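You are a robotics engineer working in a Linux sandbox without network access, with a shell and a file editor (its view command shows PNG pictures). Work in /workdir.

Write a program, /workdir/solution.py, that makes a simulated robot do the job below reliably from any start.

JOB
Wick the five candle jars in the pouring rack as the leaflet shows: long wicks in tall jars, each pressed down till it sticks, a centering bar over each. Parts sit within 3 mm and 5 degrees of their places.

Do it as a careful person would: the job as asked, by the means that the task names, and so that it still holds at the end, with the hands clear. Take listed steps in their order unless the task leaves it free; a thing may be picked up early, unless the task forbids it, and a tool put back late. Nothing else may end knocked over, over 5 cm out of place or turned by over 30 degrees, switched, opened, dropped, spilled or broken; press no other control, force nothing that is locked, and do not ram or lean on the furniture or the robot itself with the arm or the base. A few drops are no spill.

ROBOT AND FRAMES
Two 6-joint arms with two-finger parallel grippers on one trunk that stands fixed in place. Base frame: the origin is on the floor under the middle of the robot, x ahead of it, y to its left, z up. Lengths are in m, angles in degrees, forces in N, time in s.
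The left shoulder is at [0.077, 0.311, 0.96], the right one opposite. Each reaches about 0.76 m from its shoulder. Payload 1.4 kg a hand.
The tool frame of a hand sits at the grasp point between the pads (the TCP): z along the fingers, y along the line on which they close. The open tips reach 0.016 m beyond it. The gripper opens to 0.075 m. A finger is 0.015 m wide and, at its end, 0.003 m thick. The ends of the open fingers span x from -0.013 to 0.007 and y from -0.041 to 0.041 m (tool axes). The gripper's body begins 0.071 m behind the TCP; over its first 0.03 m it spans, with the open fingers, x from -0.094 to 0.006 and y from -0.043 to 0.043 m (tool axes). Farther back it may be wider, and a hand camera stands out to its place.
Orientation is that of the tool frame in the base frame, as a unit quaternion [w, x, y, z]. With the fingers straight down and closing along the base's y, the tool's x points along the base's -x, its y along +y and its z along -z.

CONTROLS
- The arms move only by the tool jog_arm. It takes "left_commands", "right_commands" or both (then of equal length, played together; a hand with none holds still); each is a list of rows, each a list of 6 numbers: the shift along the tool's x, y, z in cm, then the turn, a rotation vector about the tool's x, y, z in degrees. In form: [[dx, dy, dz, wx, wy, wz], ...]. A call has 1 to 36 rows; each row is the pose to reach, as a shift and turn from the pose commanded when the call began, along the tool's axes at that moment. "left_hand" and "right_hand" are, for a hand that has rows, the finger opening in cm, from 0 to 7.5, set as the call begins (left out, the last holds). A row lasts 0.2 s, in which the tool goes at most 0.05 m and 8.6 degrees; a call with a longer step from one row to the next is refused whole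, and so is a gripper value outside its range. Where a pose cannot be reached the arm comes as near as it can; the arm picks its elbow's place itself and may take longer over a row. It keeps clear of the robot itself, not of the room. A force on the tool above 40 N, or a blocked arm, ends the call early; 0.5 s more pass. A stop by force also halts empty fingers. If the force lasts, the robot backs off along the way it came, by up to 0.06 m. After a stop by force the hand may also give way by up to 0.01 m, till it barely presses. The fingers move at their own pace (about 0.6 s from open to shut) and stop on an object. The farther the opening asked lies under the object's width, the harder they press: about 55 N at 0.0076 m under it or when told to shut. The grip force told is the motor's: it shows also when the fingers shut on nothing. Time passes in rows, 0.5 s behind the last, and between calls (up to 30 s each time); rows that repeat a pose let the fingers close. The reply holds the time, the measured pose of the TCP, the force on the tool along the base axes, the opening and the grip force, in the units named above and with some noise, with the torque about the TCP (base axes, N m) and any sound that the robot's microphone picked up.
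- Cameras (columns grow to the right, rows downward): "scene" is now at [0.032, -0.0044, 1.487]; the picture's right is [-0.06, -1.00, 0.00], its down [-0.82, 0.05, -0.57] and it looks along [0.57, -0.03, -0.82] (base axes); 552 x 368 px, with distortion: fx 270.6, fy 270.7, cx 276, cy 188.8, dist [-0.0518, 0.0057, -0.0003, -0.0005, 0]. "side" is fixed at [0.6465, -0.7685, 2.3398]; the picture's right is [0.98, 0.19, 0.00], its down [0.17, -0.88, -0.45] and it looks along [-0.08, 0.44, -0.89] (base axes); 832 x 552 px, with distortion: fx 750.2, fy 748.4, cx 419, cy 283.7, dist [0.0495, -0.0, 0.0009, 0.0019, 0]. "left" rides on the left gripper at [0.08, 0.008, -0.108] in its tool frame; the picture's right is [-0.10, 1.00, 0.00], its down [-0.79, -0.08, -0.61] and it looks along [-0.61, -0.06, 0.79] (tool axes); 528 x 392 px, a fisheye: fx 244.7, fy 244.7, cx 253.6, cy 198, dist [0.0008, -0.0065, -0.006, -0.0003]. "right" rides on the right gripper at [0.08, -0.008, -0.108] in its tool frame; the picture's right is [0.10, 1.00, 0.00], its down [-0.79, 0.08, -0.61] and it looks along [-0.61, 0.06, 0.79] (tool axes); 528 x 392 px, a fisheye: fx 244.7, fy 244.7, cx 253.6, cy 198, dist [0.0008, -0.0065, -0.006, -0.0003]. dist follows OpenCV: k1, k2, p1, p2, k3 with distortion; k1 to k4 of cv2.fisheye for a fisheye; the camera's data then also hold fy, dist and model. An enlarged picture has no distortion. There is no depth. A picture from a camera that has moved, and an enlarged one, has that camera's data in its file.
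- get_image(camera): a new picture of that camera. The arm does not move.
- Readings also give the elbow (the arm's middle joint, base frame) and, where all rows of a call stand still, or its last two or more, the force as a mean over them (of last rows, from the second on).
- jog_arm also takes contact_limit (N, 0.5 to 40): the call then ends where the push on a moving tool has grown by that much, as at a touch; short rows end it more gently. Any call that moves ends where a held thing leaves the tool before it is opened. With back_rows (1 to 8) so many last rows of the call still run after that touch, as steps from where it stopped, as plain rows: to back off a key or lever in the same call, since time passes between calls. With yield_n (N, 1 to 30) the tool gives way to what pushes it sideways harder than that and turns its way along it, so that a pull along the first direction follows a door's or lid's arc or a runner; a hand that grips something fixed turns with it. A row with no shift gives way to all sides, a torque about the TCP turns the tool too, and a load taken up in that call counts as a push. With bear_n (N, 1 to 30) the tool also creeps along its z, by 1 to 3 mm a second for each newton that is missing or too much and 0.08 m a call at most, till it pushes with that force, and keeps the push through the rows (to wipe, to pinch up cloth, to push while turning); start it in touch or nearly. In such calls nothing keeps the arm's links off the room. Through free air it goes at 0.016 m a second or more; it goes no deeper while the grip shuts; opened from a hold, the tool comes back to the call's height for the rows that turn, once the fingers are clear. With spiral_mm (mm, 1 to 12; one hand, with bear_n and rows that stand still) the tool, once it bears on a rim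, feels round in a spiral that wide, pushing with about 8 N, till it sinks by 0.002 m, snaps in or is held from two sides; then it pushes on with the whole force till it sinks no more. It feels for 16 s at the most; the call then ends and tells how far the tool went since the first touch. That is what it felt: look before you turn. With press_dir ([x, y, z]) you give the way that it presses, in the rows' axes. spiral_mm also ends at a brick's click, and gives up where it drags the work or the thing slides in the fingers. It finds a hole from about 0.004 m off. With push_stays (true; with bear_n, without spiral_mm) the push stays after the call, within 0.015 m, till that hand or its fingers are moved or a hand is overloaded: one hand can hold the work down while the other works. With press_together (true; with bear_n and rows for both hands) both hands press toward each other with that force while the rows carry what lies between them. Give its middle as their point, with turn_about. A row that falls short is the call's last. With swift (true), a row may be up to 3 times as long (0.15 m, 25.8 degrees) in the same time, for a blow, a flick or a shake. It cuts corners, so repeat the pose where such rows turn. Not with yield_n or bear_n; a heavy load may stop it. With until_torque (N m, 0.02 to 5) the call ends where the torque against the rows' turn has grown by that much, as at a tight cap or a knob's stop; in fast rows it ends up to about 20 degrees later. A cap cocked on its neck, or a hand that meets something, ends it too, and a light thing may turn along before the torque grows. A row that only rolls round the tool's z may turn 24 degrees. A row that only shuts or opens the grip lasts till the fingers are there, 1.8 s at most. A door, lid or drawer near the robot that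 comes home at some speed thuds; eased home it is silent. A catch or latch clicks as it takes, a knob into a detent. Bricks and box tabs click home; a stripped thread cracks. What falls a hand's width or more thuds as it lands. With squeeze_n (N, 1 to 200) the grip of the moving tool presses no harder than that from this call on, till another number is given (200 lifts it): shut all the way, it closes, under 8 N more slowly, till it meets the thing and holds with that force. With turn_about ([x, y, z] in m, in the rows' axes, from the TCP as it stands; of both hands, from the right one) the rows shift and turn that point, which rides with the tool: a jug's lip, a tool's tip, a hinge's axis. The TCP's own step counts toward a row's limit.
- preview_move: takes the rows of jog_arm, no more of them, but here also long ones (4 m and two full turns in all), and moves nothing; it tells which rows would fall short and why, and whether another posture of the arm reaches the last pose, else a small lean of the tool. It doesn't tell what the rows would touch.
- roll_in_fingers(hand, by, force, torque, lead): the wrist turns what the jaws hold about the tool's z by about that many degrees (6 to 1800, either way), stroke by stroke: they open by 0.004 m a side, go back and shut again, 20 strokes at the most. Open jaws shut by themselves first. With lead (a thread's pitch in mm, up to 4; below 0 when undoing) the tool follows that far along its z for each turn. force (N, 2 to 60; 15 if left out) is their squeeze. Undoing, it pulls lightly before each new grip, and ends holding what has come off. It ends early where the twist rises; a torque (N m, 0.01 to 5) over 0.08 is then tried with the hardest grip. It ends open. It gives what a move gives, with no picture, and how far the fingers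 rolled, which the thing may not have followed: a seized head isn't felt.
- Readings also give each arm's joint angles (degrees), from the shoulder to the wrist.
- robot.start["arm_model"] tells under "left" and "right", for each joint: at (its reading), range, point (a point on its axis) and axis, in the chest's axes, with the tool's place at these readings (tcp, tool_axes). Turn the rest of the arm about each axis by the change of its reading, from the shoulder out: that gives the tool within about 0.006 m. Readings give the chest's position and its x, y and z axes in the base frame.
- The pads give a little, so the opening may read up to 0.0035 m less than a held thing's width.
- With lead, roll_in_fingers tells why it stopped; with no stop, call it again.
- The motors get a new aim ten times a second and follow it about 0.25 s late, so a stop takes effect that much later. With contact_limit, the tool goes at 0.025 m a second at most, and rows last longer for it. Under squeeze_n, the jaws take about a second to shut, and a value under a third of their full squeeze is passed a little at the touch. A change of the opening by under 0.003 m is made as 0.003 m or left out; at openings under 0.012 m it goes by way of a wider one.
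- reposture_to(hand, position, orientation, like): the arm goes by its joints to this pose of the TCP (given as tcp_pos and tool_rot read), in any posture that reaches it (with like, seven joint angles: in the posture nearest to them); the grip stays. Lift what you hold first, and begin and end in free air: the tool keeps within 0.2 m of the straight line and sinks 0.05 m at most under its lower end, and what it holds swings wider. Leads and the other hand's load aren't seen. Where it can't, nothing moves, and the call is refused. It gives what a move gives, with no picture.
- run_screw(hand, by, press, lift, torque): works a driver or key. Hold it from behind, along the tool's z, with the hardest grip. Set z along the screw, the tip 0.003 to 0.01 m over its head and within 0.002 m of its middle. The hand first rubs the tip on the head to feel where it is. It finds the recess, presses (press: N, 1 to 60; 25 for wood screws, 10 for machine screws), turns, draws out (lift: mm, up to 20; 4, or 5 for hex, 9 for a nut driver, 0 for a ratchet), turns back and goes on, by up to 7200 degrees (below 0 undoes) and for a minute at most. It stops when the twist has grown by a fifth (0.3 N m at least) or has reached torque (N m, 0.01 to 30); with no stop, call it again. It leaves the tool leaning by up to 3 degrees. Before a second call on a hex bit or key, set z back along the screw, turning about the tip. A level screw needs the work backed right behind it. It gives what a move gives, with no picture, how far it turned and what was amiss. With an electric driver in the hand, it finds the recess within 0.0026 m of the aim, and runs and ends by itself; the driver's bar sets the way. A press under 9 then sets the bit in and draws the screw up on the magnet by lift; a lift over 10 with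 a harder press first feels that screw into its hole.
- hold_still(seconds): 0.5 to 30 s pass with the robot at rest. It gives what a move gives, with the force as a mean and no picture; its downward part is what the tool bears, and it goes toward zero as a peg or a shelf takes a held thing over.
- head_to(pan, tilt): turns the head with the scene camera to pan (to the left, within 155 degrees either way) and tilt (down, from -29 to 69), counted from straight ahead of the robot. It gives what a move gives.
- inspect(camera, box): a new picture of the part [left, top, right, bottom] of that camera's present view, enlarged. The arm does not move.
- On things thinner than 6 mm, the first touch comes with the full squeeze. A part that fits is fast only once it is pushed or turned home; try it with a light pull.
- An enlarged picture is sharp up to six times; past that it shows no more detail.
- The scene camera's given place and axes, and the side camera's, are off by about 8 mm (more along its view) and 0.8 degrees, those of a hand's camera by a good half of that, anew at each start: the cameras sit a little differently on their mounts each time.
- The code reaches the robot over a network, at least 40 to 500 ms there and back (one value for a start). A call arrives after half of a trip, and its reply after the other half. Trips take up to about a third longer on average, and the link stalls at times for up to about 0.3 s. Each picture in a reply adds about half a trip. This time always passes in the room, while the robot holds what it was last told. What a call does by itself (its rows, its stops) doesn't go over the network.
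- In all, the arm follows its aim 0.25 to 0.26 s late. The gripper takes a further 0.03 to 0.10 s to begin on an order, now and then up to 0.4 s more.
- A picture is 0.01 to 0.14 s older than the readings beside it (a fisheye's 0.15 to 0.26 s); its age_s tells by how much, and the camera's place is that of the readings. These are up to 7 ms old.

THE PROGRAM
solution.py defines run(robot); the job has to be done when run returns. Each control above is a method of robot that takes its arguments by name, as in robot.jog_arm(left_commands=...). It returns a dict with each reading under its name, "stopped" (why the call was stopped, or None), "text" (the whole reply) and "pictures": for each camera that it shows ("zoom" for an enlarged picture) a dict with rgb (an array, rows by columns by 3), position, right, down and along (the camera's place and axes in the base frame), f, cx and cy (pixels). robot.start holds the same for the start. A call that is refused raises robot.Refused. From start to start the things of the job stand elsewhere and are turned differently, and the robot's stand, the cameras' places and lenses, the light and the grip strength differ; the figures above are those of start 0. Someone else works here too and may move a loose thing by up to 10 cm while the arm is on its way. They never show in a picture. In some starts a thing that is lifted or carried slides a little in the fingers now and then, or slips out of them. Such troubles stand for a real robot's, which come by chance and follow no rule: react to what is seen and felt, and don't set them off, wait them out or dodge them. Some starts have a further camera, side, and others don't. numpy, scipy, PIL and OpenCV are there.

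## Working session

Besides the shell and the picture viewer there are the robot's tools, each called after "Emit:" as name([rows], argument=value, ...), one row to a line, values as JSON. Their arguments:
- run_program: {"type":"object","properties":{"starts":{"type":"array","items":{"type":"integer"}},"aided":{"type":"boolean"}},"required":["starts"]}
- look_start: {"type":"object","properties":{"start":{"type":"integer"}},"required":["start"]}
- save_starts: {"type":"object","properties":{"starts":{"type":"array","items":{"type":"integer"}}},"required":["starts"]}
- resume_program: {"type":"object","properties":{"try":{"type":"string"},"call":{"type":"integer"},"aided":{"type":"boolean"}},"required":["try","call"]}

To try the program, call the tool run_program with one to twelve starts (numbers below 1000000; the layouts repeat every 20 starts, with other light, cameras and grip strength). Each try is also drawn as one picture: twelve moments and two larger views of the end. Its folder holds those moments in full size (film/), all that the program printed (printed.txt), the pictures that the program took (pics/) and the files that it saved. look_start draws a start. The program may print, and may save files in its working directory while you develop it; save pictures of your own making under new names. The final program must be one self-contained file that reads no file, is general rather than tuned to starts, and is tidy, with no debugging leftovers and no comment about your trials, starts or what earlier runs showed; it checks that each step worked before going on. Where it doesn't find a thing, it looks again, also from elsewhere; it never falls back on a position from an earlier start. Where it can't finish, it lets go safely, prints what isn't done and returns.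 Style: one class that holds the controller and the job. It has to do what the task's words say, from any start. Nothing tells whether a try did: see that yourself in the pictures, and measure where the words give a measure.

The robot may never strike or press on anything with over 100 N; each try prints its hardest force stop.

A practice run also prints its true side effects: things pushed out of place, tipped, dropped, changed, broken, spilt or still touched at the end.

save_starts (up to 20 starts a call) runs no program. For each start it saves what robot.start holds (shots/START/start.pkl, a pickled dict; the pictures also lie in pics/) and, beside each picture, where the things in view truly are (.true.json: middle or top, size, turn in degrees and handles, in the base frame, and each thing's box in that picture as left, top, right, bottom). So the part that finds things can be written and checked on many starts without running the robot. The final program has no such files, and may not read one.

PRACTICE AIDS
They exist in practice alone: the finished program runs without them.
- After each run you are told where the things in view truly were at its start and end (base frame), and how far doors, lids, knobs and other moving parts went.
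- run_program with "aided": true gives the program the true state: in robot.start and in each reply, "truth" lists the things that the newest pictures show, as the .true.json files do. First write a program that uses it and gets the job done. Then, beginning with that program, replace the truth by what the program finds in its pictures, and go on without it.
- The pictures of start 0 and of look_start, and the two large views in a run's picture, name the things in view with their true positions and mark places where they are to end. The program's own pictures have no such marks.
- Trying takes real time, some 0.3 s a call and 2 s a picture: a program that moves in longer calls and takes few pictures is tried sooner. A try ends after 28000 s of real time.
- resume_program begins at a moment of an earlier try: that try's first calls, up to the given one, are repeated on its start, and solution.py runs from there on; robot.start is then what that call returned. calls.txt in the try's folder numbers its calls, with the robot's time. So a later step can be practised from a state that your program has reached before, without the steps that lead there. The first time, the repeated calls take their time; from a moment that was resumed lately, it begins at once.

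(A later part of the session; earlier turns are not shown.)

Emit:
run_program(starts=[101,122,143,164,185,206,227,248,269,290,316,339], aided=true)

```text
start 101: the program ran to its end; ended at 1550 s after 902 calls; force stops 0; side effects: none; picture: runs/018_start101/film.png
truly, at the start (base frame, m): pouring rack middle [0.545, -0.08, 0.76], turned -90.0 degrees; short candle jar middle [0.617, 0.286, 0.775], turned -36.0 degrees; centering bar middle [0.622, -0.356, 0.757], turned -56.0 degrees; tall candle jar middle [0.524, 0.351, 0.772], turned 29.0 degrees; centering bar middle [0.513, -0.324, 0.757], turned 37.0 degrees; short candle jar middle [0.484, 0.172, 0.774], turned 36.0 degrees; centering bar middle [0.462, -0.399, 0.757], turned 13.0 degrees; tall candle jar middle [0.364, 0.179, 0.783], turned -84.0 degrees; centering bar middle [0.366, -0.357, 0.756], turned -14.0 degrees; short candle jar middle [0.426, 0.331, 0.763], turned 20.0 degrees; centering bar middle [0.369, -0.207, 0.756], turned 146.0 degrees; short wick middle [0.405, 0.07, 0.787], turned -90.0 degrees; long wick middle [0.405, -0.095, 0.796], turned -90.0 degrees; short wick middle [0.405, 0.015, 0.787], turned -90.0 degrees; long wick middle [0.405, -0.15, 0.796], turned -90.0 degrees; short wick middle [0.405, -0.04, 0.787], turned -90.0 degrees
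truly, at the end (base frame, m): pouring rack middle [0.546, -0.081, 0.76], turned -90.0 degrees; short candle jar middle [0.546, 0.076, 0.782], turned 176.0 degrees; centering bar middle [0.546, -0.003, 0.826], turned 180.0 degrees; tall candle jar middle [0.546, -0.002, 0.791], turned 26.0 degrees; centering bar middle [0.545, -0.08, 0.808], turned 0.0 degrees; short candle jar middle [0.546, -0.236, 0.782], turned -7.0 degrees; centering bar middle [0.545, -0.236, 0.808], turned -1.0 degrees; tall candle jar middle [0.546, -0.159, 0.791], turned 179.0 degrees; centering bar middle [0.545, -0.158, 0.826], turned 0.0 degrees; short candle jar middle [0.546, -0.081, 0.782], turned 19.0 degrees; centering bar middle [0.546, 0.077, 0.808], turned -179.0 degrees; short wick middle [0.545, -0.081, 0.8], turned 19.0 degrees; long wick middle [0.546, -0.002, 0.809], turned -139.0 degrees; short wick middle [0.546, -0.236, 0.8], turned -109.0 degrees; long wick middle [0.546, -0.159, 0.809], turned 29.0 degrees; short wick middle [0.546, 0.076, 0.8], turned -11.0 degrees
the short jar is in place at ring 1
the short jar is in place at ring 3
the short jar is in place at ring 5
the tall jar is in place at ring 2
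the tall jar is in place at ring 4
the short wick is in place at ring 1
the short wick is in place at ring 3
the short wick is in place at ring 5
the tall wick is in place at ring 2
the tall wick is in place at ring 4
the bar is in place at ring 1
the bar is in place at ring 3
the bar is in place at ring 5
the bar is in place at ring 2
the bar is in place at ring 4
All five jars are wicked and have their bars.

start 122: the program ran to its end; ended at 1511 s after 936 calls; force stops 0; side effects: none; picture: runs/018_start122/film.png
truly, at the start (base frame, m): pouring rack middle [0.495, -0.08, 0.76], turned -90.0 degrees; short candle jar middle [0.634, 0.22, 0.77], turned -124.0 degrees; centering bar middle [0.554, -0.425, 0.757], turned -42.0 degrees; tall candle jar middle [0.281, 0.247, 0.783], turned 139.0 degrees; centering bar middle [0.472, -0.356, 0.757], turned -143.0 degrees; short candle jar middle [0.466, 0.193, 0.774], turned -106.0 degrees; centering bar middle [0.404, -0.434, 0.757], turned -160.0 degrees; tall candle jar middle [0.279, 0.02, 0.783], turned -77.0 degrees; centering bar middle [0.393, -0.353, 0.756], turned 115.0 degrees; short candle jar middle [0.453, 0.337, 0.763], turned 115.0 degrees; centering bar middle [0.319, -0.27, 0.756], turned 61.0 degrees; short wick middle [0.355, 0.07, 0.787], turned -90.0 degrees; long wick middle [0.355, -0.095, 0.796], turned -90.0 degrees; short wick middle [0.355, 0.015, 0.787], turned -90.0 degrees; long wick middle [0.355, -0.15, 0.796], turned -90.0 degrees; short wick middle [0.355, -0.04, 0.787], turned -90.0 degrees
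truly, at the end (base frame, m): pouring rack middle [0.495, -0.081, 0.76], turned -90.0 degrees; short candle jar middle [0.494, 0.075, 0.782], turned -140.0 degrees; centering bar middle [0.494, -0.002, 0.826], turned 0.0 degrees; tall candle jar middle [0.494, -0.003, 0.791], turned 10.0 degrees; centering bar middle [0.494, -0.08, 0.808], turned 0.0 degrees; short candle jar middle [0.495, -0.237, 0.782], turned 168.0 degrees; centering bar middle [0.494, -0.16, 0.826], turned 0.0 degrees; tall candle jar middle [0.495, -0.159, 0.791], turned -126.0 degrees; centering bar middle [0.494, 0.074, 0.808], turned 1.0 degrees; short candle jar middle [0.494, -0.081, 0.782], turned 139.0 degrees; centering bar middle [0.496, -0.237, 0.808], turned 1.0 degrees; short wick middle [0.495, -0.237, 0.8], turned 71.0 degrees; long wick middle [0.495, -0.159, 0.809], turned -59.0 degrees; short wick middle [0.494, -0.081, 0.8], turned 93.0 degrees; long wick middle [0.494, -0.003, 0.809], turned -4.0 degrees; short wick middle [0.494, 0.075, 0.8], turned 85.0 degrees
the short jar is in place at ring 1
the short jar is in place at ring 3
the short jar is in place at ring 5
the tall jar is in place at ring 2
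the tall jar is in place at ring 4
the short wick is in place at ring 1
the short wick is in place at ring 3
the short wick is in place at ring 5
the tall wick is in place at ring 2
the tall wick is in place at ring 4
the bar is in place at ring 1
the bar is in place at ring 3
the bar doesn't sit well
the bar is in place at ring 5
the bar is in place at ring 2
the bar is in place at ring 4
All five jars are wicked and have their bars.

start 143: the program ran to its end; ended at 1640 s after 945 calls; force stops 0; side effects: none; picture: runs/018_start143/film.png
truly, at the start (base frame, m): pouring rack middle [0.534, 0.04, 0.761], turned 85.0 degrees; short candle jar middle [0.556, 0.496, 0.763], turned 56.0 degrees; centering bar middle [0.415, -0.176, 0.757], turned -47.0 degrees; tall candle jar middle [0.567, 0.416, 0.784], turned 178.0 degrees; centering bar middle [0.297, -0.24, 0.756], turned 123.0 degrees; short candle jar middle [0.286, 0.217, 0.774], turned -152.0 degrees; centering bar middle [0.41, -0.281, 0.757], turned -151.0 degrees; tall candle jar middle [0.406, 0.316, 0.783], turned -127.0 degrees; centering bar middle [0.519, -0.236, 0.757], turned 113.0 degrees; short candle jar middle [0.331, 0.475, 0.763], turned 25.0 degrees; centering bar middle [0.324, -0.131, 0.756], turned 48.0 degrees; short wick middle [0.355, 0.22, 0.787], turned -90.0 degrees; long wick middle [0.355, 0.055, 0.796], turned -90.0 degrees; short wick middle [0.355, 0.165, 0.787], turned -90.0 degrees; long wick middle [0.355, 0.0, 0.796], turned -90.0 degrees; short wick middle [0.355, 0.11, 0.787], turned -90.0 degrees
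truly, at the end (base frame, m): pouring rack middle [0.534, 0.04, 0.761], turned 85.0 degrees; short candle jar middle [0.52, -0.116, 0.782], turned 60.0 degrees; centering bar middle [0.534, 0.04, 0.808], turned -5.0 degrees; tall candle jar middle [0.527, -0.038, 0.792], turned 128.0 degrees; centering bar middle [0.542, 0.119, 0.826], turned 175.0 degrees; short candle jar middle [0.549, 0.196, 0.783], turned 40.0 degrees; centering bar middle [0.549, 0.196, 0.808], turned -6.0 degrees; tall candle jar middle [0.542, 0.118, 0.792], turned -46.0 degrees; centering bar middle [0.527, -0.037, 0.826], turned 175.0 degrees; short candle jar middle [0.534, 0.04, 0.783], turned 22.0 degrees; centering bar middle [0.52, -0.117, 0.808], turned 174.0 degrees; short wick middle [0.534, 0.04, 0.801], turned -31.0 degrees; long wick middle [0.542, 0.118, 0.81], turned -7.0 degrees; short wick middle [0.549, 0.196, 0.801], turned 125.0 degrees; long wick middle [0.527, -0.038, 0.81], turned -35.0 degrees; short wick middle [0.52, -0.116, 0.801], turned -130.0 degrees
the short jar is in place at ring 1
the short jar is in place at ring 3
the short jar is in place at ring 5
the tall jar is in place at ring 2
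the tall jar is in place at ring 4
the short wick is in place at ring 1
the short wick is in place at ring 3
the short wick is in place at ring 5
the tall wick is in place at ring 2
the tall wick is in place at ring 4
the bar is in place at ring 1
the bar is in place at ring 3
the bar is in place at ring 5
the bar is in place at ring 2
the bar is in place at ring 4
All five jars are wicked and have their bars.

start 164: the program ran to its end; ended at 1754 s after 1011 calls; force stops 0; side effects: none; picture: runs/018_start164/film.png
truly, at the start (base frame, m): pouring rack middle [0.495, 0.07, 0.76], turned -90.0 degrees; short candle jar middle [0.586, 0.468, 0.77], turned 34.0 degrees; centering bar middle [0.497, -0.259, 0.757], turned -18.0 degrees; tall candle jar middle [0.256, 0.424, 0.779], turned -128.0 degrees; centering bar middle [0.493, -0.184, 0.757], turned -115.0 degrees; short candle jar middle [0.511, 0.348, 0.774], turned -91.0 degrees; centering bar middle [0.414, -0.256, 0.757], turned -172.0 degrees; tall candle jar middle [0.286, 0.202, 0.783], turned -10.0 degrees; centering bar middle [0.361, -0.176, 0.756], turned -84.0 degrees; short candle jar middle [0.371, 0.435, 0.774], turned 6.0 degrees; centering bar middle [0.27, 0.071, 0.752], turned 115.0 degrees; short wick middle [0.355, 0.22, 0.787], turned -90.0 degrees; long wick middle [0.355, 0.055, 0.796], turned -90.0 degrees; short wick middle [0.355, 0.165, 0.787], turned -90.0 degrees; long wick middle [0.355, 0.0, 0.796], turned -90.0 degrees; short wick middle [0.355, 0.11, 0.787], turned -90.0 degrees
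truly, at the end (base frame, m): pouring rack middle [0.496, 0.07, 0.76], turned -90.0 degrees; short candle jar middle [0.496, 0.225, 0.782], turned 79.0 degrees; centering bar middle [0.495, -0.007, 0.826], turned 0.0 degrees; tall candle jar middle [0.495, -0.008, 0.791], turned -55.0 degrees; centering bar middle [0.497, 0.225, 0.808], turned 0.0 degrees; short candle jar middle [0.495, 0.069, 0.782], turned -131.0 degrees; centering bar middle [0.496, 0.147, 0.826], turned 180.0 degrees; tall candle jar middle [0.495, 0.147, 0.791], turned 40.0 degrees; centering bar middle [0.495, -0.086, 0.808], turned -180.0 degrees; short candle jar middle [0.496, -0.086, 0.782], turned -79.0 degrees; centering bar middle [0.495, 0.069, 0.808], turned 180.0 degrees; short wick middle [0.496, 0.225, 0.8], turned 79.0 degrees; long wick middle [0.495, 0.147, 0.809], turned -41.0 degrees; short wick middle [0.495, 0.069, 0.8], turned -62.0 degrees; long wick middle [0.495, -0.008, 0.809], turned 163.0 degrees; short wick middle [0.496, -0.086, 0.8], turned -115.0 degrees
the short jar is in place at ring 1
the short jar is in place at ring 3
the short jar is in place at ring 5
the tall jar is in place at ring 2
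the tall jar is in place at ring 4
the short wick is in place at ring 1
the short wick is in place at ring 3
the short wick is in place at ring 5
the tall wick is in place at ring 2
the tall wick is in place at ring 4
the bar is not where it was
the bar is in place at ring 1
the bar is in place at ring 3
the bar is in place at ring 5
the bar is in place at ring 2
the bar is in place at ring 4
All five jars are wicked and have their bars.

start 185: the program ran to its end; ended at 1716 s after 939 calls; force stops 0; side effects: none; picture: runs/018_start185/film.png
truly, at the start (base frame, m): pouring rack middle [0.595, 0.07, 0.76], turned -90.0 degrees; short candle jar middle [0.373, 0.433, 0.773], turned -95.0 degrees; centering bar middle [0.643, -0.198, 0.757], turned -38.0 degrees; tall candle jar middle [0.489, 0.38, 0.783], turned -36.0 degrees; centering bar middle [0.597, -0.262, 0.757], turned -34.0 degrees; short candle jar middle [0.645, 0.329, 0.775], turned -54.0 degrees; centering bar middle [0.412, -0.203, 0.756], turned -92.0 degrees; tall candle jar middle [0.354, 0.196, 0.779], turned 109.0 degrees; centering bar middle [0.51, -0.25, 0.757], turned 84.0 degrees; short candle jar middle [0.518, 0.476, 0.763], turned 155.0 degrees; centering bar middle [0.511, -0.135, 0.757], turned -105.0 degrees; short wick middle [0.455, 0.22, 0.787], turned -90.0 degrees; long wick middle [0.455, 0.055, 0.796], turned -90.0 degrees; short wick middle [0.455, 0.165, 0.787], turned -90.0 degrees; long wick middle [0.455, 0.0, 0.796], turned -90.0 degrees; short wick middle [0.455, 0.11, 0.787], turned -90.0 degrees
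truly, at the end (base frame, m): pouring rack middle [0.596, 0.07, 0.76], turned -90.0 degrees; short candle jar middle [0.596, -0.087, 0.782], turned -114.0 degrees; centering bar middle [0.597, -0.007, 0.826], turned 0.0 degrees; tall candle jar middle [0.595, 0.148, 0.791], turned 165.0 degrees; centering bar middle [0.595, 0.149, 0.826], turned 0.0 degrees; short candle jar middle [0.595, 0.226, 0.782], turned -65.0 degrees; centering bar middle [0.596, 0.071, 0.808], turned 1.0 degrees; tall candle jar middle [0.596, -0.008, 0.791], turned 36.0 degrees; centering bar middle [0.596, 0.226, 0.808], turned 180.0 degrees; short candle jar middle [0.596, 0.07, 0.782], turned 179.0 degrees; centering bar middle [0.596, -0.086, 0.808], turned 180.0 degrees; short wick middle [0.595, 0.226, 0.8], turned -154.0 degrees; long wick middle [0.596, -0.008, 0.809], turned -8.0 degrees; short wick middle [0.596, 0.07, 0.8], turned -180.0 degrees; long wick middle [0.595, 0.148, 0.809], turned -3.0 degrees; short wick middle [0.596, -0.087, 0.8], turned -92.0 degrees
the short jar is in place at ring 1
the short jar is in place at ring 3
the short jar is in place at ring 5
the tall jar is in place at ring 2
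the tall jar is in place at ring 4
the short wick is in place at ring 1
the short wick is in place at ring 3
the short wick is in place at ring 5
the tall wick is in place at ring 2
the tall wick is in place at ring 4
the bar is in place at ring 1
the bar is in place at ring 3
the bar is in place at ring 5
the bar is in place at ring 2
the bar is in place at ring 4
All five jars are wicked and have their bars.

start 206: the program ran to its end; ended at 1646 s after 932 calls; force stops 0; side effects: none; picture: runs/018_start206/film.png
truly, at the start (base frame, m): pouring rack middle [0.607, 0.022, 0.761], turned -91.0 degrees; short candle jar middle [0.631, 0.421, 0.77], turned -68.0 degrees; centering bar middle [0.504, -0.333, 0.757], turned 176.0 degrees; tall candle jar middle [0.477, 0.31, 0.783], turned 47.0 degrees; centering bar middle [0.618, -0.315, 0.757], turned -61.0 degrees; short candle jar middle [0.59, 0.265, 0.775], turned -90.0 degrees; centering bar middle [0.542, -0.255, 0.757], turned 85.0 degrees; tall candle jar middle [0.344, 0.233, 0.783], turned 64.0 degrees; centering bar middle [0.428, -0.231, 0.756], turned -113.0 degrees; short candle jar middle [0.413, 0.439, 0.763], turned 7.0 degrees; centering bar middle [0.342, -0.211, 0.756], turned 60.0 degrees; short wick middle [0.405, 0.17, 0.787], turned -90.0 degrees; long wick middle [0.405, 0.005, 0.796], turned -90.0 degrees; short wick middle [0.405, 0.115, 0.787], turned -90.0 degrees; long wick middle [0.405, -0.05, 0.796], turned -90.0 degrees; short wick middle [0.405, 0.06, 0.787], turned -90.0 degrees
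truly, at the end (base frame, m): pouring rack middle [0.607, 0.022, 0.761], turned -91.0 degrees; short candle jar middle [0.607, 0.022, 0.783], turned -131.0 degrees; centering bar middle [0.61, 0.178, 0.808], turned 179.0 degrees; tall candle jar middle [0.608, 0.1, 0.792], turned 56.0 degrees; centering bar middle [0.606, -0.055, 0.826], turned -1.0 degrees; short candle jar middle [0.604, -0.134, 0.783], turned -76.0 degrees; centering bar middle [0.605, -0.134, 0.808], turned -1.0 degrees; tall candle jar middle [0.605, -0.056, 0.792], turned 43.0 degrees; centering bar middle [0.607, 0.022, 0.808], turned 179.0 degrees; short candle jar middle [0.609, 0.178, 0.783], turned -16.0 degrees; centering bar middle [0.608, 0.1, 0.826], turned 179.0 degrees; short wick middle [0.609, 0.178, 0.801], turned 18.0 degrees; long wick middle [0.608, 0.1, 0.81], turned -146.0 degrees; short wick middle [0.604, -0.134, 0.801], turned -161.0 degrees; long wick middle [0.605, -0.056, 0.81], turned -35.0 degrees; short wick middle [0.607, 0.022, 0.801], turned 9.0 degrees
the short jar is not where it was
the short jar is in place at ring 1
the short jar is in place at ring 3
the short jar is in place at ring 5
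the tall jar is in place at ring 2
the tall jar is in place at ring 4
the short wick is in place at ring 1
the short wick is in place at ring 3
the short wick is in place at ring 5
the tall wick is in place at ring 2
the tall wick is in place at ring 4
the bar is in place at ring 1
the bar is in place at ring 3
the bar is in place at ring 5
the bar is in place at ring 2
the bar is in place at ring 4
All five jars are wicked and have their bars.

start 227: the program ran to its end; ended at 1577 s after 1023 calls; force stops 0; side effects: none; picture: runs/018_start227/film.png
truly, at the start (base frame, m): pouring rack middle [0.574, -0.112, 0.761], turned 101.0 degrees; short candle jar middle [0.642, 0.281, 0.775], turned 95.0 degrees; centering bar middle [0.538, -0.378, 0.757], turned 11.0 degrees; tall candle jar middle [0.552, 0.32, 0.778], turned -30.0 degrees; centering bar middle [0.347, -0.342, 0.756], turned -176.0 degrees; short candle jar middle [0.517, 0.184, 0.774], turned -157.0 degrees; centering bar middle [0.529, -0.434, 0.757], turned -139.0 degrees; tall candle jar middle [0.421, 0.151, 0.783], turned 176.0 degrees; centering bar middle [0.458, -0.372, 0.757], turned -26.0 degrees; short candle jar middle [0.339, 0.258, 0.774], turned 26.0 degrees; centering bar middle [0.289, 0.054, 0.746], turned 96.0 degrees; short wick middle [0.405, 0.07, 0.787], turned -90.0 degrees; long wick middle [0.405, -0.095, 0.796], turned -90.0 degrees; short wick middle [0.405, 0.015, 0.787], turned -90.0 degrees; long wick middle [0.405, -0.15, 0.796], turned -90.0 degrees; short wick middle [0.405, -0.04, 0.787], turned -90.0 degrees
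truly, at the end (base frame, m): pouring rack middle [0.575, -0.112, 0.761], turned 101.0 degrees; short candle jar middle [0.545, 0.041, 0.782], turned 84.0 degrees; centering bar middle [0.576, -0.111, 0.808], turned 12.0 degrees; tall candle jar middle [0.56, -0.036, 0.791], turned -168.0 degrees; centering bar middle [0.606, -0.265, 0.808], turned -169.0 degrees; short candle jar middle [0.575, -0.112, 0.783], turned -120.0 degrees; centering bar middle [0.545, 0.042, 0.808], turned -168.0 degrees; tall candle jar middle [0.59, -0.189, 0.792], turned 141.0 degrees; centering bar middle [0.59, -0.188, 0.826], turned 11.0 degrees; short candle jar middle [0.606, -0.266, 0.783], turned -47.0 degrees; centering bar middle [0.56, -0.037, 0.826], turned 11.0 degrees; short wick middle [0.606, -0.266, 0.801], turned -98.0 degrees; long wick middle [0.59, -0.189, 0.81], turned 172.0 degrees; short wick middle [0.545, 0.041, 0.8], turned 19.0 degrees; long wick middle [0.56, -0.036, 0.81], turned 7.0 degrees; short wick middle [0.575, -0.112, 0.801], turned -159.0 degrees
the short jar is in place at ring 1
the short jar is in place at ring 3
the short jar is in place at ring 5
the tall jar is in place at ring 2
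the tall jar is in place at ring 4
the short wick is in place at ring 1
the short wick is in place at ring 3
the short wick is in place at ring 5
the tall wick is in place at ring 2
the tall wick is in place at ring 4
the bar is in place at ring 1
the bar is in place at ring 3
the bar is in place at ring 5
the bar is in place at ring 2
the bar is in place at ring 4
All five jars are wicked and have their bars.

start 248: the program ran to its end; ended at 1674 s after 1061 calls; force stops 0; side effects: none; picture: runs/018_start248/film.png
truly, at the start (base frame, m): pouring rack middle [0.595, 0.02, 0.76], turned -90.0 degrees; short candle jar middle [0.392, 0.377, 0.774], turned -54.0 degrees; centering bar middle [0.676, -0.292, 0.757], turned 38.0 degrees; tall candle jar middle [0.479, 0.364, 0.783], turned -166.0 degrees; centering bar middle [0.623, -0.248, 0.757], turned 93.0 degrees; short candle jar middle [0.657, 0.289, 0.775], turned -114.0 degrees; centering bar middle [0.473, -0.306, 0.756], turned 113.0 degrees; tall candle jar middle [0.402, 0.021, 0.783], turned -162.0 degrees; centering bar middle [0.4, -0.262, 0.756], turned -93.0 degrees; short candle jar middle [0.612, 0.425, 0.769], turned -87.0 degrees; centering bar middle [0.409, -0.129, 0.756], turned -73.0 degrees; short wick middle [0.455, 0.17, 0.787], turned -90.0 degrees; long wick middle [0.455, 0.005, 0.796], turned -90.0 degrees; short wick middle [0.455, 0.115, 0.787], turned -90.0 degrees; long wick middle [0.455, -0.05, 0.796], turned -90.0 degrees; short wick middle [0.455, 0.06, 0.787], turned -90.0 degrees
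truly, at the end (base frame, m): pouring rack middle [0.595, 0.02, 0.76], turned -90.0 degrees; short candle jar middle [0.594, 0.021, 0.782], turned -41.0 degrees; centering bar middle [0.595, -0.058, 0.826], turned 0.0 degrees; tall candle jar middle [0.595, 0.099, 0.791], turned -122.0 degrees; centering bar middle [0.595, 0.099, 0.826], turned 180.0 degrees; short candle jar middle [0.596, 0.177, 0.782], turned -138.0 degrees; centering bar middle [0.596, 0.177, 0.808], turned 0.0 degrees; tall candle jar middle [0.595, -0.058, 0.791], turned -68.0 degrees; centering bar middle [0.594, 0.021, 0.808], turned -180.0 degrees; short candle jar middle [0.594, -0.136, 0.782], turned 156.0 degrees; centering bar middle [0.595, -0.137, 0.808], turned 180.0 degrees; short wick middle [0.595, 0.177, 0.8], turned 3.0 degrees; long wick middle [0.595, 0.099, 0.809], turned -4.0 degrees; short wick middle [0.594, 0.021, 0.8], turned -10.0 degrees; long wick middle [0.595, -0.058, 0.809], turned -25.0 degrees; short wick middle [0.594, -0.136, 0.8], turned -88.0 degrees
the short jar is in place at ring 1
the short jar is in place at ring 3
the short jar is in place at ring 5
the tall jar is in place at ring 2
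the tall jar is not where it was
no hand can bring a tall jar to its place
the tall jar is in place at ring 4
the short wick is in place at ring 1
the short wick is in place at ring 3
the short wick is in place at ring 5
the tall wick is in place at ring 2
the tall wick is in place at ring 4
the bar is in place at ring 1
the bar is in place at ring 3
the bar is in place at ring 5
the bar is in place at ring 2
the bar is in place at ring 4
All five jars are wicked and have their bars.

start 269: the program ran to its end; ended at 2310 s after 1028 calls; force stops 0; side effects: none; picture: runs/018_start269/film.png
truly, at the start (base frame, m): pouring rack middle [0.445, 0.02, 0.76], turned -90.0 degrees; short candle jar middle [0.46, 0.329, 0.774], turned 87.0 degrees; centering bar middle [0.534, -0.254, 0.757], turned 21.0 degrees; tall candle jar middle [0.379, 0.316, 0.783], turned -7.0 degrees; centering bar middle [0.441, -0.277, 0.757], turned -166.0 degrees; short candle jar middle [0.529, 0.183, 0.775], turned -77.0 degrees; centering bar middle [0.325, -0.264, 0.756], turned -96.0 degrees; tall candle jar middle [0.237, 0.047, 0.783], turned 153.0 degrees; centering bar middle [0.27, -0.291, 0.756], turned -87.0 degrees; short candle jar middle [0.429, 0.423, 0.769], turned 158.0 degrees; centering bar middle [0.282, -0.194, 0.756], turned -19.0 degrees; short wick middle [0.305, 0.17, 0.787], turned -90.0 degrees; long wick middle [0.305, 0.005, 0.796], turned -90.0 degrees; short wick middle [0.305, 0.115, 0.787], turned -90.0 degrees; long wick middle [0.305, -0.05, 0.796], turned -90.0 degrees; short wick middle [0.305, 0.06, 0.787], turned -90.0 degrees
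truly, at the end (base frame, m): pouring rack middle [0.445, 0.02, 0.76], turned -90.0 degrees; short candle jar middle [0.445, 0.02, 0.782], turned -115.0 degrees; centering bar middle [0.444, 0.099, 0.826], turned 0.0 degrees; tall candle jar middle [0.444, -0.058, 0.791], turned -43.0 degrees; centering bar middle [0.444, -0.136, 0.808], turned 180.0 degrees; short candle jar middle [0.445, 0.176, 0.782], turned -93.0 degrees; centering bar middle [0.446, 0.177, 0.808], turned 0.0 degrees; tall candle jar middle [0.445, 0.098, 0.791], turned -179.0 degrees; centering bar middle [0.444, -0.058, 0.826], turned 0.0 degrees; short candle jar middle [0.444, -0.137, 0.782], turned 22.0 degrees; centering bar middle [0.445, 0.02, 0.808], turned 0.0 degrees; short wick middle [0.445, 0.176, 0.8], turned -79.0 degrees; long wick middle [0.444, 0.098, 0.809], turned 108.0 degrees; short wick middle [0.445, 0.02, 0.8], turned -20.0 degrees; long wick middle [0.444, -0.058, 0.809], turned 110.0 degrees; short wick middle [0.444, -0.137, 0.8], turned 42.0 degrees
the short jar is in place at ring 1
the short jar is in place at ring 3
the short jar is in place at ring 5
the tall jar is in place at ring 2
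the tall jar is in place at ring 4
the short wick is in place at ring 1
the short wick is in place at ring 3
the short wick is in place at ring 5
the tall wick is in place at ring 2
the tall wick is in place at ring 4
the bar is in place at ring 1
the bar is in place at ring 3
the bar is in place at ring 5
the bar is in place at ring 2
no bar got to ring 4
no bar got to ring 4
no bar got to ring 4
the bar is in place at ring 4
All five jars are wicked and have their bars.

start 290: the program ran to its end; ended at 1513 s after 926 calls; force stops 0; side effects: none; picture: runs/018_start290/film.png
truly, at the start (base frame, m): pouring rack middle [0.445, -0.03, 0.76], turned -90.0 degrees; short candle jar middle [0.52, 0.273, 0.775], turned -4.0 degrees; centering bar middle [0.509, -0.351, 0.757], turned 116.0 degrees; tall candle jar middle [0.454, 0.374, 0.778], turned 43.0 degrees; centering bar middle [0.46, -0.268, 0.757], turned -135.0 degrees; short candle jar middle [0.208, 0.188, 0.77], turned -103.0 degrees; centering bar middle [0.37, -0.32, 0.757], turned -90.0 degrees; tall candle jar middle [0.247, 0.068, 0.783], turned 81.0 degrees; centering bar middle [0.263, -0.326, 0.756], turned -163.0 degrees; short candle jar middle [0.236, 0.347, 0.774], turned -15.0 degrees; centering bar middle [0.378, 0.12, 0.757], turned 79.0 degrees; short wick middle [0.305, 0.12, 0.787], turned -90.0 degrees; long wick middle [0.305, -0.045, 0.796], turned -90.0 degrees; short wick middle [0.305, 0.065, 0.787], turned -90.0 degrees; long wick middle [0.305, -0.1, 0.796], turned -90.0 degrees; short wick middle [0.305, 0.01, 0.787], turned -90.0 degrees
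truly, at the end (base frame, m): pouring rack middle [0.446, -0.031, 0.76], turned -90.0 degrees; short candle jar middle [0.445, -0.187, 0.782], turned -123.0 degrees; centering bar middle [0.447, 0.127, 0.808], turned 179.0 degrees; tall candle jar middle [0.445, -0.109, 0.791], turned -86.0 degrees; centering bar middle [0.445, -0.109, 0.826], turned 0.0 degrees; short candle jar middle [0.447, 0.126, 0.782], turned -31.0 degrees; centering bar middle [0.445, -0.187, 0.808], turned 179.0 degrees; tall candle jar middle [0.446, 0.048, 0.791], turned 174.0 degrees; centering bar middle [0.445, 0.048, 0.826], turned 180.0 degrees; short candle jar middle [0.445, -0.03, 0.782], turned 113.0 degrees; centering bar middle [0.445, -0.031, 0.808], turned 0.0 degrees; short wick middle [0.447, 0.126, 0.8], turned -44.0 degrees; long wick middle [0.446, 0.048, 0.809], turned 145.0 degrees; short wick middle [0.445, -0.187, 0.8], turned 48.0 degrees; long wick middle [0.445, -0.109, 0.809], turned -94.0 degrees; short wick middle [0.445, -0.03, 0.8], turned 122.0 degrees
the short jar is in place at ring 1
the short jar is in place at ring 3
the short jar is in place at ring 5
the tall jar is in place at ring 2
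the tall jar is in place at ring 4
the short wick is in place at ring 1
the short wick is in place at ring 3
the short wick is in place at ring 5
the tall wick is in place at ring 2
the tall wick is in place at ring 4
the bar is in place at ring 1
the bar is in place at ring 3
the bar is in place at ring 5
the bar is in place at ring 2
the bar is not where it was
the bar is in place at ring 4
All five jars are wicked and have their bars.

start 316: the program ran to its end; ended at 1690 s after 1040 calls; force stops 0; side effects: none; picture: runs/018_start316/film.png
truly, at the start (base frame, m): pouring rack middle [0.595, 0.02, 0.76], turned -90.0 degrees; short candle jar middle [0.658, 0.415, 0.77], turned -57.0 degrees; centering bar middle [0.663, -0.223, 0.757], turned 37.0 degrees; tall candle jar middle [0.468, 0.35, 0.783], turned 170.0 degrees; centering bar middle [0.42, -0.299, 0.756], turned -89.0 degrees; short candle jar middle [0.681, 0.029, 0.775], turned 125.0 degrees; centering bar middle [0.625, -0.303, 0.757], turned 21.0 degrees; tall candle jar middle [0.482, 0.269, 0.783], turned -139.0 degrees; centering bar middle [0.554, -0.237, 0.757], turned -122.0 degrees; short candle jar middle [0.46, 0.438, 0.763], turned 47.0 degrees; centering bar middle [0.414, -0.021, 0.756], turned 71.0 degrees; short wick middle [0.455, 0.17, 0.787], turned -90.0 degrees; long wick middle [0.455, 0.005, 0.796], turned -90.0 degrees; short wick middle [0.455, 0.115, 0.787], turned -90.0 degrees; long wick middle [0.455, -0.05, 0.796], turned -90.0 degrees; short wick middle [0.455, 0.06, 0.787], turned -90.0 degrees
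truly, at the end (base frame, m): pouring rack middle [0.595, 0.019, 0.76], turned -90.0 degrees; short candle jar middle [0.594, -0.137, 0.782], turned -163.0 degrees; centering bar middle [0.595, -0.058, 0.826], turned 0.0 degrees; tall candle jar middle [0.595, -0.059, 0.791], turned 148.0 degrees; centering bar middle [0.596, 0.175, 0.808], turned -180.0 degrees; short candle jar middle [0.595, 0.175, 0.782], turned 123.0 degrees; centering bar middle [0.595, -0.136, 0.808], turned 0.0 degrees; tall candle jar middle [0.595, 0.097, 0.791], turned -52.0 degrees; centering bar middle [0.595, 0.098, 0.826], turned 0.0 degrees; short candle jar middle [0.595, 0.019, 0.782], turned 70.0 degrees; centering bar middle [0.595, 0.019, 0.808], turned 180.0 degrees; short wick middle [0.595, 0.019, 0.8], turned -18.0 degrees; long wick middle [0.595, 0.097, 0.809], turned 4.0 degrees; short wick middle [0.595, 0.175, 0.8], turned -177.0 degrees; long wick middle [0.594, -0.059, 0.809], turned -111.0 degrees; short wick middle [0.594, -0.137, 0.8], turned -155.0 degrees
the short jar is in place at ring 1
the short jar is in place at ring 3
the short jar is in place at ring 5
the tall jar is in place at ring 2
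the tall jar is in place at ring 4
the short wick is in place at ring 1
the short wick is in place at ring 3
the short wick is in place at ring 5
the tall wick is in place at ring 2
the tall wick is in place at ring 4
the bar is in place at ring 1
the bar is in place at ring 3
the bar can't be put down as it is held
the bar is in place at ring 5
the bar is in place at ring 2
the bar is not where it was
the bar is in place at ring 4
All five jars are wicked and have their bars.

start 339: the program ran to its end; ended at 1479 s after 844 calls; force stops 0; side effects: none; picture: runs/018_start339/film.png
truly, at the start (base frame, m): pouring rack middle [0.525, -0.097, 0.761], turned 79.0 degrees; short candle jar middle [0.621, 0.236, 0.772], turned 174.0 degrees; centering bar middle [0.55, -0.391, 0.757], turned 134.0 degrees; tall candle jar middle [0.416, 0.323, 0.778], turned 20.0 degrees; centering bar middle [0.458, -0.398, 0.757], turned 87.0 degrees; short candle jar middle [0.275, 0.126, 0.773], turned -102.0 degrees; centering bar middle [0.428, -0.323, 0.757], turned 5.0 degrees; tall candle jar middle [0.429, 0.174, 0.783], turned -88.0 degrees; centering bar middle [0.346, -0.405, 0.756], turned -11.0 degrees; short candle jar middle [0.51, 0.34, 0.763], turned -63.0 degrees; centering bar middle [0.329, -0.235, 0.756], turned -50.0 degrees; short wick middle [0.355, 0.07, 0.787], turned -90.0 degrees; long wick middle [0.355, -0.095, 0.796], turned -90.0 degrees; short wick middle [0.355, 0.015, 0.787], turned -90.0 degrees; long wick middle [0.355, -0.15, 0.796], turned -90.0 degrees; short wick middle [0.355, -0.04, 0.787], turned -90.0 degrees
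truly, at the end (base frame, m): pouring rack middle [0.526, -0.097, 0.761], turned 79.0 degrees; short candle jar middle [0.554, 0.057, 0.783], turned -164.0 degrees; centering bar middle [0.539, -0.02, 0.826], turned 169.0 degrees; tall candle jar middle [0.539, -0.021, 0.792], turned -125.0 degrees; centering bar middle [0.511, -0.173, 0.826], turned 169.0 degrees; short candle jar middle [0.496, -0.251, 0.782], turned 43.0 degrees; centering bar middle [0.496, -0.25, 0.808], turned 169.0 degrees; tall candle jar middle [0.511, -0.174, 0.791], turned -90.0 degrees; centering bar middle [0.524, -0.097, 0.808], turned -11.0 degrees; short candle jar middle [0.525, -0.098, 0.782], turned -18.0 degrees; centering bar middle [0.555, 0.057, 0.808], turned -10.0 degrees; short wick middle [0.554, 0.057, 0.801], turned -155.0 degrees; long wick middle [0.539, -0.021, 0.81], turned -21.0 degrees; short wick middle [0.525, -0.098, 0.801], turned -81.0 degrees; long wick middle [0.511, -0.174, 0.81], turned 16.0 degrees; short wick middle [0.496, -0.251, 0.8], turned 8.0 degrees
the short jar is in place at ring 1
the short jar is in place at ring 3
the short jar is in place at ring 5
the tall jar is in place at ring 2
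the tall jar is in place at ring 4
the short wick is in place at ring 1
the short wick is in place at ring 3
the short wick is in place at ring 5
the tall wick is in place at ring 2
the tall wick is in place at ring 4
the bar is in place at ring 1
the bar is in place at ring 3
the bar is in place at ring 5
the bar is in place at ring 2
the bar is in place at ring 4
All five jars are wicked and have their bars.
```

```bash
cd /workdir && for s in 122 164 206 248 269 290 316; do echo "=== $s"; grep -nE "^(FAILURE|CRASH|  LOSE|  CHANGED|  FIND_IN_HAND|END)" runs/018_start$s/out.txt | cut -c1-170 | head -24; done; echo; for s in 101 143 185 227 339; do echo "=== $s"; grep -nE "^(FAILURE|CRASH|  LOSE|  CHANGED|  FIND_IN_HAND|END)" runs/018_start$s/out.txt | cut -c1-170 | head; done
```

```text
=== 122
1973:FAILURE ('bar', 4) RuntimeError("the bar doesn't sit well") insert:2193 < fill:2224 < work:2319
2467:END {('bar', 4): 1} [2930s t1511 calls 936] {'jog_arm': 1717, 'inspect': 323} cpu 289
=== 164
1711:  LOSE bar [2554s t1229]
1713:FAILURE ('bar', 0) RuntimeError('the bar is not where it was') pick:1945 < fill:2222 < work:2319
2682:END {('bar', 0): 1} [3374s t1754 calls 1011] {'jog_arm': 2019, 'inspect': 373} cpu 357
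=== 206
243:  LOSE short jar [773s t259]
245:FAILURE ('jar', 0) RuntimeError('the short jar is not where it was') pick:1945 < fill:2222 < work:2319
2433:END {('jar', 0): 1} [3078s t1646 calls 932] {'jog_arm': 1860, 'inspect': 373} cpu 266
=== 248
853:  LOSE tall jar [1409s t599]
855:FAILURE ('jar', 3) RuntimeError('the tall jar is not where it was') pick:1945 < fill:2222 < work:2319
1076:  LOSE tall jar [1652s t773]
1078:FAILURE ('jar', 3) RuntimeError('no hand can bring a tall jar to its place') plan_move:1871 < fill:2221 < work:2319
2822:END {('jar', 3): 2} [3165s t1674 calls 1061] {'jog_arm': 1772, 'inspect': 396} cpu 377
=== 269
2254:  CHANGED bar (527.5 -248.1 750.2) t0.1 y21.5 -> bar (527.5 -248.1 763.2) t179.9 y21.5
2267:  CHANGED bar (526.9 -248.4 767.0) t179.6 y21.5 -> bar (526.9 -248.4 754.0) t0.4 y21.5
2280:  CHANGED bar (527.8 -247.0 750.7) t0.2 y21.6 -> bar (527.7 -247.0 763.7) t179.8 y21.6
2293:  CHANGED bar (527.4 -248.6 767.3) t179.6 y21.5 -> bar (527.5 -248.5 754.3) t0.4 y21.5
2306:  CHANGED bar (527.9 -246.8 751.1) t0.2 y21.6 -> bar (527.9 -246.9 764.1) t179.8 y21.6
2319:  CHANGED bar (527.3 -248.9 767.8) t179.6 y21.4 -> bar (527.3 -248.9 754.8) t0.4 y21.4
2325:FAILURE ('bar', 3) RuntimeError('no bar got to ring 4') fill:2229 < work:2319
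2339:  CHANGED bar (527.9 -247.0 750.7) t0.5 y21.8 -> bar (528.0 -246.9 763.7) t179.5 y21.8
2352:  CHANGED bar (527.0 -248.7 767.6) t179.4 y21.4 -> bar (527.1 -248.9 754.6) t0.6 y21.4
2365:  CHANGED bar (527.6 -246.9 750.7) t0.4 y21.8 -> bar (527.7 -246.9 763.7) t179.6 y21.8
2379:  CHANGED bar (527.2 -248.6 767.8) t179.7 y21.4 -> bar (527.2 -248.6 754.8) t0.3 y21.4
2392:  CHANGED bar (527.7 -247.1 750.7) t0.2 y21.7 -> bar (527.7 -247.1 763.7) t179.8 y21.7
2405:  CHANGED bar (527.0 -248.5 767.7) t179.7 y21.4 -> bar (527.1 -248.6 754.7) t0.3 y21.4
2411:FAILURE ('bar', 3) RuntimeError('no bar got to ring 4') fill:2229 < work:2319
2425:  CHANGED bar (527.7 -247.2 750.8) t0.5 y21.8 -> bar (527.8 -247.2 763.8) t179.5 y21.8
2438:  CHANGED bar (527.1 -248.7 767.5) t179.5 y21.4 -> bar (527.2 -248.7 754.5) t0.5 y21.4
2451:  CHANGED bar (527.7 -247.3 750.9) t0.1 y21.7 -> bar (527.7 -247.3 763.9) t179.9 y21.7
2464:  CHANGED bar (526.7 -248.6 767.8) t179.9 y21.5 -> bar (526.8 -248.6 754.8) t0.1 y21.5
2477:  CHANGED bar (527.8 -247.4 750.9) t0.1 y21.7 -> bar (527.8 -247.4 763.9) t179.9 y21.7
2490:  CHANGED bar (526.9 -248.9 767.6) t179.8 y21.4 -> bar (526.9 -248.9 754.6) t0.2 y21.4
2496:FAILURE ('bar', 3) RuntimeError('no bar got to ring 4') fill:2229 < work:2319
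2510:  CHANGED bar (527.6 -247.4 751.2) t0.1 y21.7 -> bar (527.6 -247.4 764.2) t179.9 y21.7
2524:  CHANGED bar (526.9 -248.8 767.6) t179.7 y21.5 -> bar (526.9 -248.9 754.6) t0.3 y21.5
2786:END {('bar', 3): 3} [4040s t2310 calls 1028] {'jog_arm': 2282, 'inspect': 401} cpu 749
=== 290
147:  LOSE short wick [494s t188]
2150:  LOSE bar [2793s t1394]
2152:FAILURE ('bar', 3) RuntimeError('the bar is not where it was') pick:1945 < fill:2222 < work:2319
2418:END {('bar', 3): 1} [2961s t1513 calls 926] {'jog_arm': 1728, 'inspect': 350} cpu 301
=== 316
1994:FAILURE ('bar', 4) RuntimeError("the bar can't be put down as it is held") bring:2030 < put_down:2070 < fill:2228 < work:2319
2505:  LOSE bar [2958s t1565]
2507:FAILURE ('bar', 3) RuntimeError('the bar is not where it was') pick:1945 < fill:2222 < work:2319
2774:END {('bar', 4): 1, 'put down': 0, ('bar', 3): 1} [3128s t1690 calls 1040] {'jog_arm': 1793, 'inspect': 373} cpu 339

=== 101
1462:  FIND_IN_HAND tall wick True (-0.4 -0.7 0.6 2.3 -1.2 0.4)
2396:END {} [2934s t1550 calls 902] {'jog_arm': 1745, 'inspect': 342} cpu 275
=== 143
297:  LOSE tall jar [872s t306]
2505:END {} [3150s t1640 calls 945] {'jog_arm': 1823, 'inspect': 380} cpu 330
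=== 185
2424:END {} [3120s t1716 calls 939] {'jog_arm': 1915, 'inspect': 394} cpu 259
=== 227
1759:  CHANGED bar (464.0 -363.6 749.9) t0.1 y154.8 -> bar (464.0 -363.5 762.9) t179.9 y154.8
2116:  CHANGED bar (464.3 -363.7 767.2) t179.7 y154.6 -> bar (464.3 -363.8 754.2) t0.3 y154.6
2653:END {} [3081s t1577 calls 1023] {'jog_arm': 1755, 'inspect': 331} cpu 387
=== 339
2251:END {} [2860s t1479 calls 844] {'jog_arm': 1700, 'inspect': 324} cpu 264
```

```bash
cd /workdir && ls && wc -l src/*.py && cat src/d_track.py
```

```text
dev
main.py
pics
runs
shots
solution.py
src
start0
v
   563 src/a_head.py
   165 src/b_vision.py
   317 src/c_filter.py
   113 src/d_track.py
   244 src/e_move.py
   345 src/f_find.py
   178 src/g_plan.py
   287 src/h_handle.py
   139 src/i_job.py
  2351 total

    def calibrate_camera(self, hand):
        """Find how the camera sits on its hand, from the fingers at two openings."""
        for opening in (0.04, 0.075):
            self.set_opening(hand, opening)
            fingers = SimpleNamespace(kind="fingers", swatch=np.zeros((0, 3)),
                                      edges=numbered(finger_edges(self.arms[hand].opening)))
            view = self.look(hand, carry(self.where(hand), fingers.edges[fingers.edges[:, 2] > -0.025, :3]))
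            fit = self.fit_known(view, hand, fingers)
            if fit is None or fit.quality < FAIR_FIT:
                return False
            self.absorb(hand, hand, fit)
        return True

    def track(self, view, part, slacks=(NUDGE, SLIDE)):
        """Update a part from a view, allowing for it having moved by each of `slacks` in turn.

        Returns True if it was found, False if it is missing, None if it is out of sight.
        """
        fit, moved = self.fit_known(view, part), part.play
        if fit is None or fit.share < {"rack": 0.06, "wick": 0.15}.get(part.kind, 0.25):
            return None
        freedom = np.array([1, 1, 0.1, 0.1, 0.1, 1]) if part.flat else 1
        held = part.parent in HANDS
        seated = part.parent is not None and not held
        for slack in slacks[:1] if held or (seated and part.kind == "wick") else slacks:
            if fit.quality < (0.55 if seated else SURE_FIT if slack is NUDGE else 0.65) or fit.strain > 15:
                wider = self.fit_known(view, part, slack=np.diag(np.repeat(slack, 3) * freedom))
                if wider and wider.quality > fit.quality + 0.08 and wider.share > 0.7 * fit.share:
                    fit, moved = wider, part.play if slack is NUDGE else slack
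        discoloured = part.parent is None and part.grips and colour_error(view, fit) > 0.15
        if fit.quality < (0.8 if discoloured else 0.64 if part.parent == view.hand else FAIR_FIT):
            return False
        self.loosen(part, np.repeat([0.03 * MM, 0.02 * DEG], 3) * freedom)
        states = self.arms[view.hand].states[PLAY]
        for share in (0.1, 0.25, 0.5, 1, 2):
            if self.surprise(view.hand, part, fit) > 25:
                if not slacks:
                    return False
                self.loosen(part, share * np.repeat(moved, 3) * freedom)
                self.covariance[states, states] += (2 * share * PLAY_SPREAD) ** 2 * (part.parent != view.hand)
        self.absorb(view.hand, part, fit)
        return True

    def outline_of(self, part):
        return carry(self.where(part), part.skin)

    def observe(self, hand, parts, points=None):
        """Look closely at some parts; tell for each what `track` found."""
        if points is None:
            points = np.vstack([self.outline_of(part) for part in parts])
        view = self.look(hand, points)
        found = [self.track(view, part) for part in parts]
        return [self.find_in_hand(hand) if result is False and part.parent == hand else result
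                for part, result in zip(parts, found)]

    def find_in_hand(self, hand):
        """Look for the held part wherever it may have slid and turned to between the pads."""
        part, pads = self.arms[hand].holding, self.where(hand) @ frame(UP * 0.008)
        hold, guesses = inverse(pads) @ self.where(part), []
        for depth, angle in itertools.product(range(-7, 29, 7), range(-48, 49, 12)):
            guess = shifted(pads @ frame(rotation=turn([0, angle * DEG, 0])) @ hold, -depth * MM * way_out(pads))
            if np.linalg.norm(carry(inverse(pads) @ guess, part.skin)[:, ::2], axis=1).min() < 0.011:
                guesses.append((guess, 6 * bool(depth or angle) + abs(depth) / 4 + abs(angle) / 7))
        view = self.look(hand, np.vstack([carry(guess, part.skin) for guess, _ in guesses] + [pads[:3, 3]]))
        self.claim_edges(view, [other for other in self.parts if other is not part])
        play = twice(pads[:3, :3]) * [3 * MM, 0.6 * MM, 3 * MM, 1.5 * DEG, 5 * DEG, 1.5 * DEG]
        best, most = None, 0
        for guess, doubt in guesses:
            fit = self.fit_known(view, part, guess=guess, slack=lever(guess[:3, 3] - pads[:3, 3]) @ play)
            if fit and fit.quality > FAIR_FIT and evidence(view, fit) - doubt > most:
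                best, most = fit, evidence(view, fit) - doubt
        if best is not None:
            part.pose = inverse(self.where(hand)) @ best.pose
            self.loosen(part, np.repeat(NUDGE, 3))
            self.absorb(hand, part, best)
        return best is not None

    def close_up(self, hand, part):
        """A close picture that shows all of a part, whichever size it is."""
        return self.look(hand, np.vstack([carry(self.where(part), model.skin) for model in self.models[part.kind]]))

    def reconsider(self, view, part):
        """Correct a part that a view shows to be of the other length, or another way up."""
        pose, middle = self.where(part), frame(UP * part.height / 2)
        eye = unit((self.camera(view.hand)[0] - pose @ middle)[:3, 3])
        if part.kind == "jar" and abs(eye @ pose[:3, 2]) < np.cos(30 * DEG):
            return      # from its side, it looks the same either way up
        rolls = {"jar": (180,), "wick": (), "bar": (90, 180, 270)}[part.kind]
        rivals = [(part, pose)] + [(part, pose @ middle @ frame(rotation=turn([roll * DEG, 0, 0])) @ inverse(middle))
                                   for roll in rolls]
        rivals += [(model, pose) for model in self.models["wick"] if part.kind == "wick" and model.size != part.size]
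        fits = [self.fit_known(view, part, model, guess, np.diag(np.repeat([MM, DEG], 3))) for model, guess in rivals]
        if all(fits) and max(fit.quality for fit in fits) > 0.6:
            # A jar's opening has so many edges that some of them fit even its base.
            scores = [evidence(view, fit) - 4 * (part.kind == "jar" and eye @ fit.pose[:3, 2] > 0) for fit in fits]
            best = np.argmax(scores - 3 * (np.arange(len(fits)) > 0))
            model, guess = rivals[best]
            if model is not part:
                vars(part).update(vars(model))
            elif best:
                part.pose = part.pose @ inverse(pose) @ guess
                self.loosen(part, np.repeat([2 * MM, DEG], 3))

    def rest_on_bench(self, part):
        """If a part is about as it would rest on the board or table, it rests on it."""
        pose = self.where(part)
        gap = self.edge_gap(carry(pose, UP * part.height / 2))
        rest = shifted(settled(part, pose), UP * (TABLE - BOARD) * (gap < 0))
        twist = twist_between(pose, rest)
        if np.linalg.norm(twist[3:]) < (2 if abs(gap) < 0.03 else 4) * DEG and abs(twist[2]) < 4 * MM:
            self.constrain(part, None, rest, [1, 1, (0.3 if gap > 0 else 0.8) * MM, 0.15 * DEG, 0.15 * DEG, 10])
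            part.flat = gap > 0.035
```

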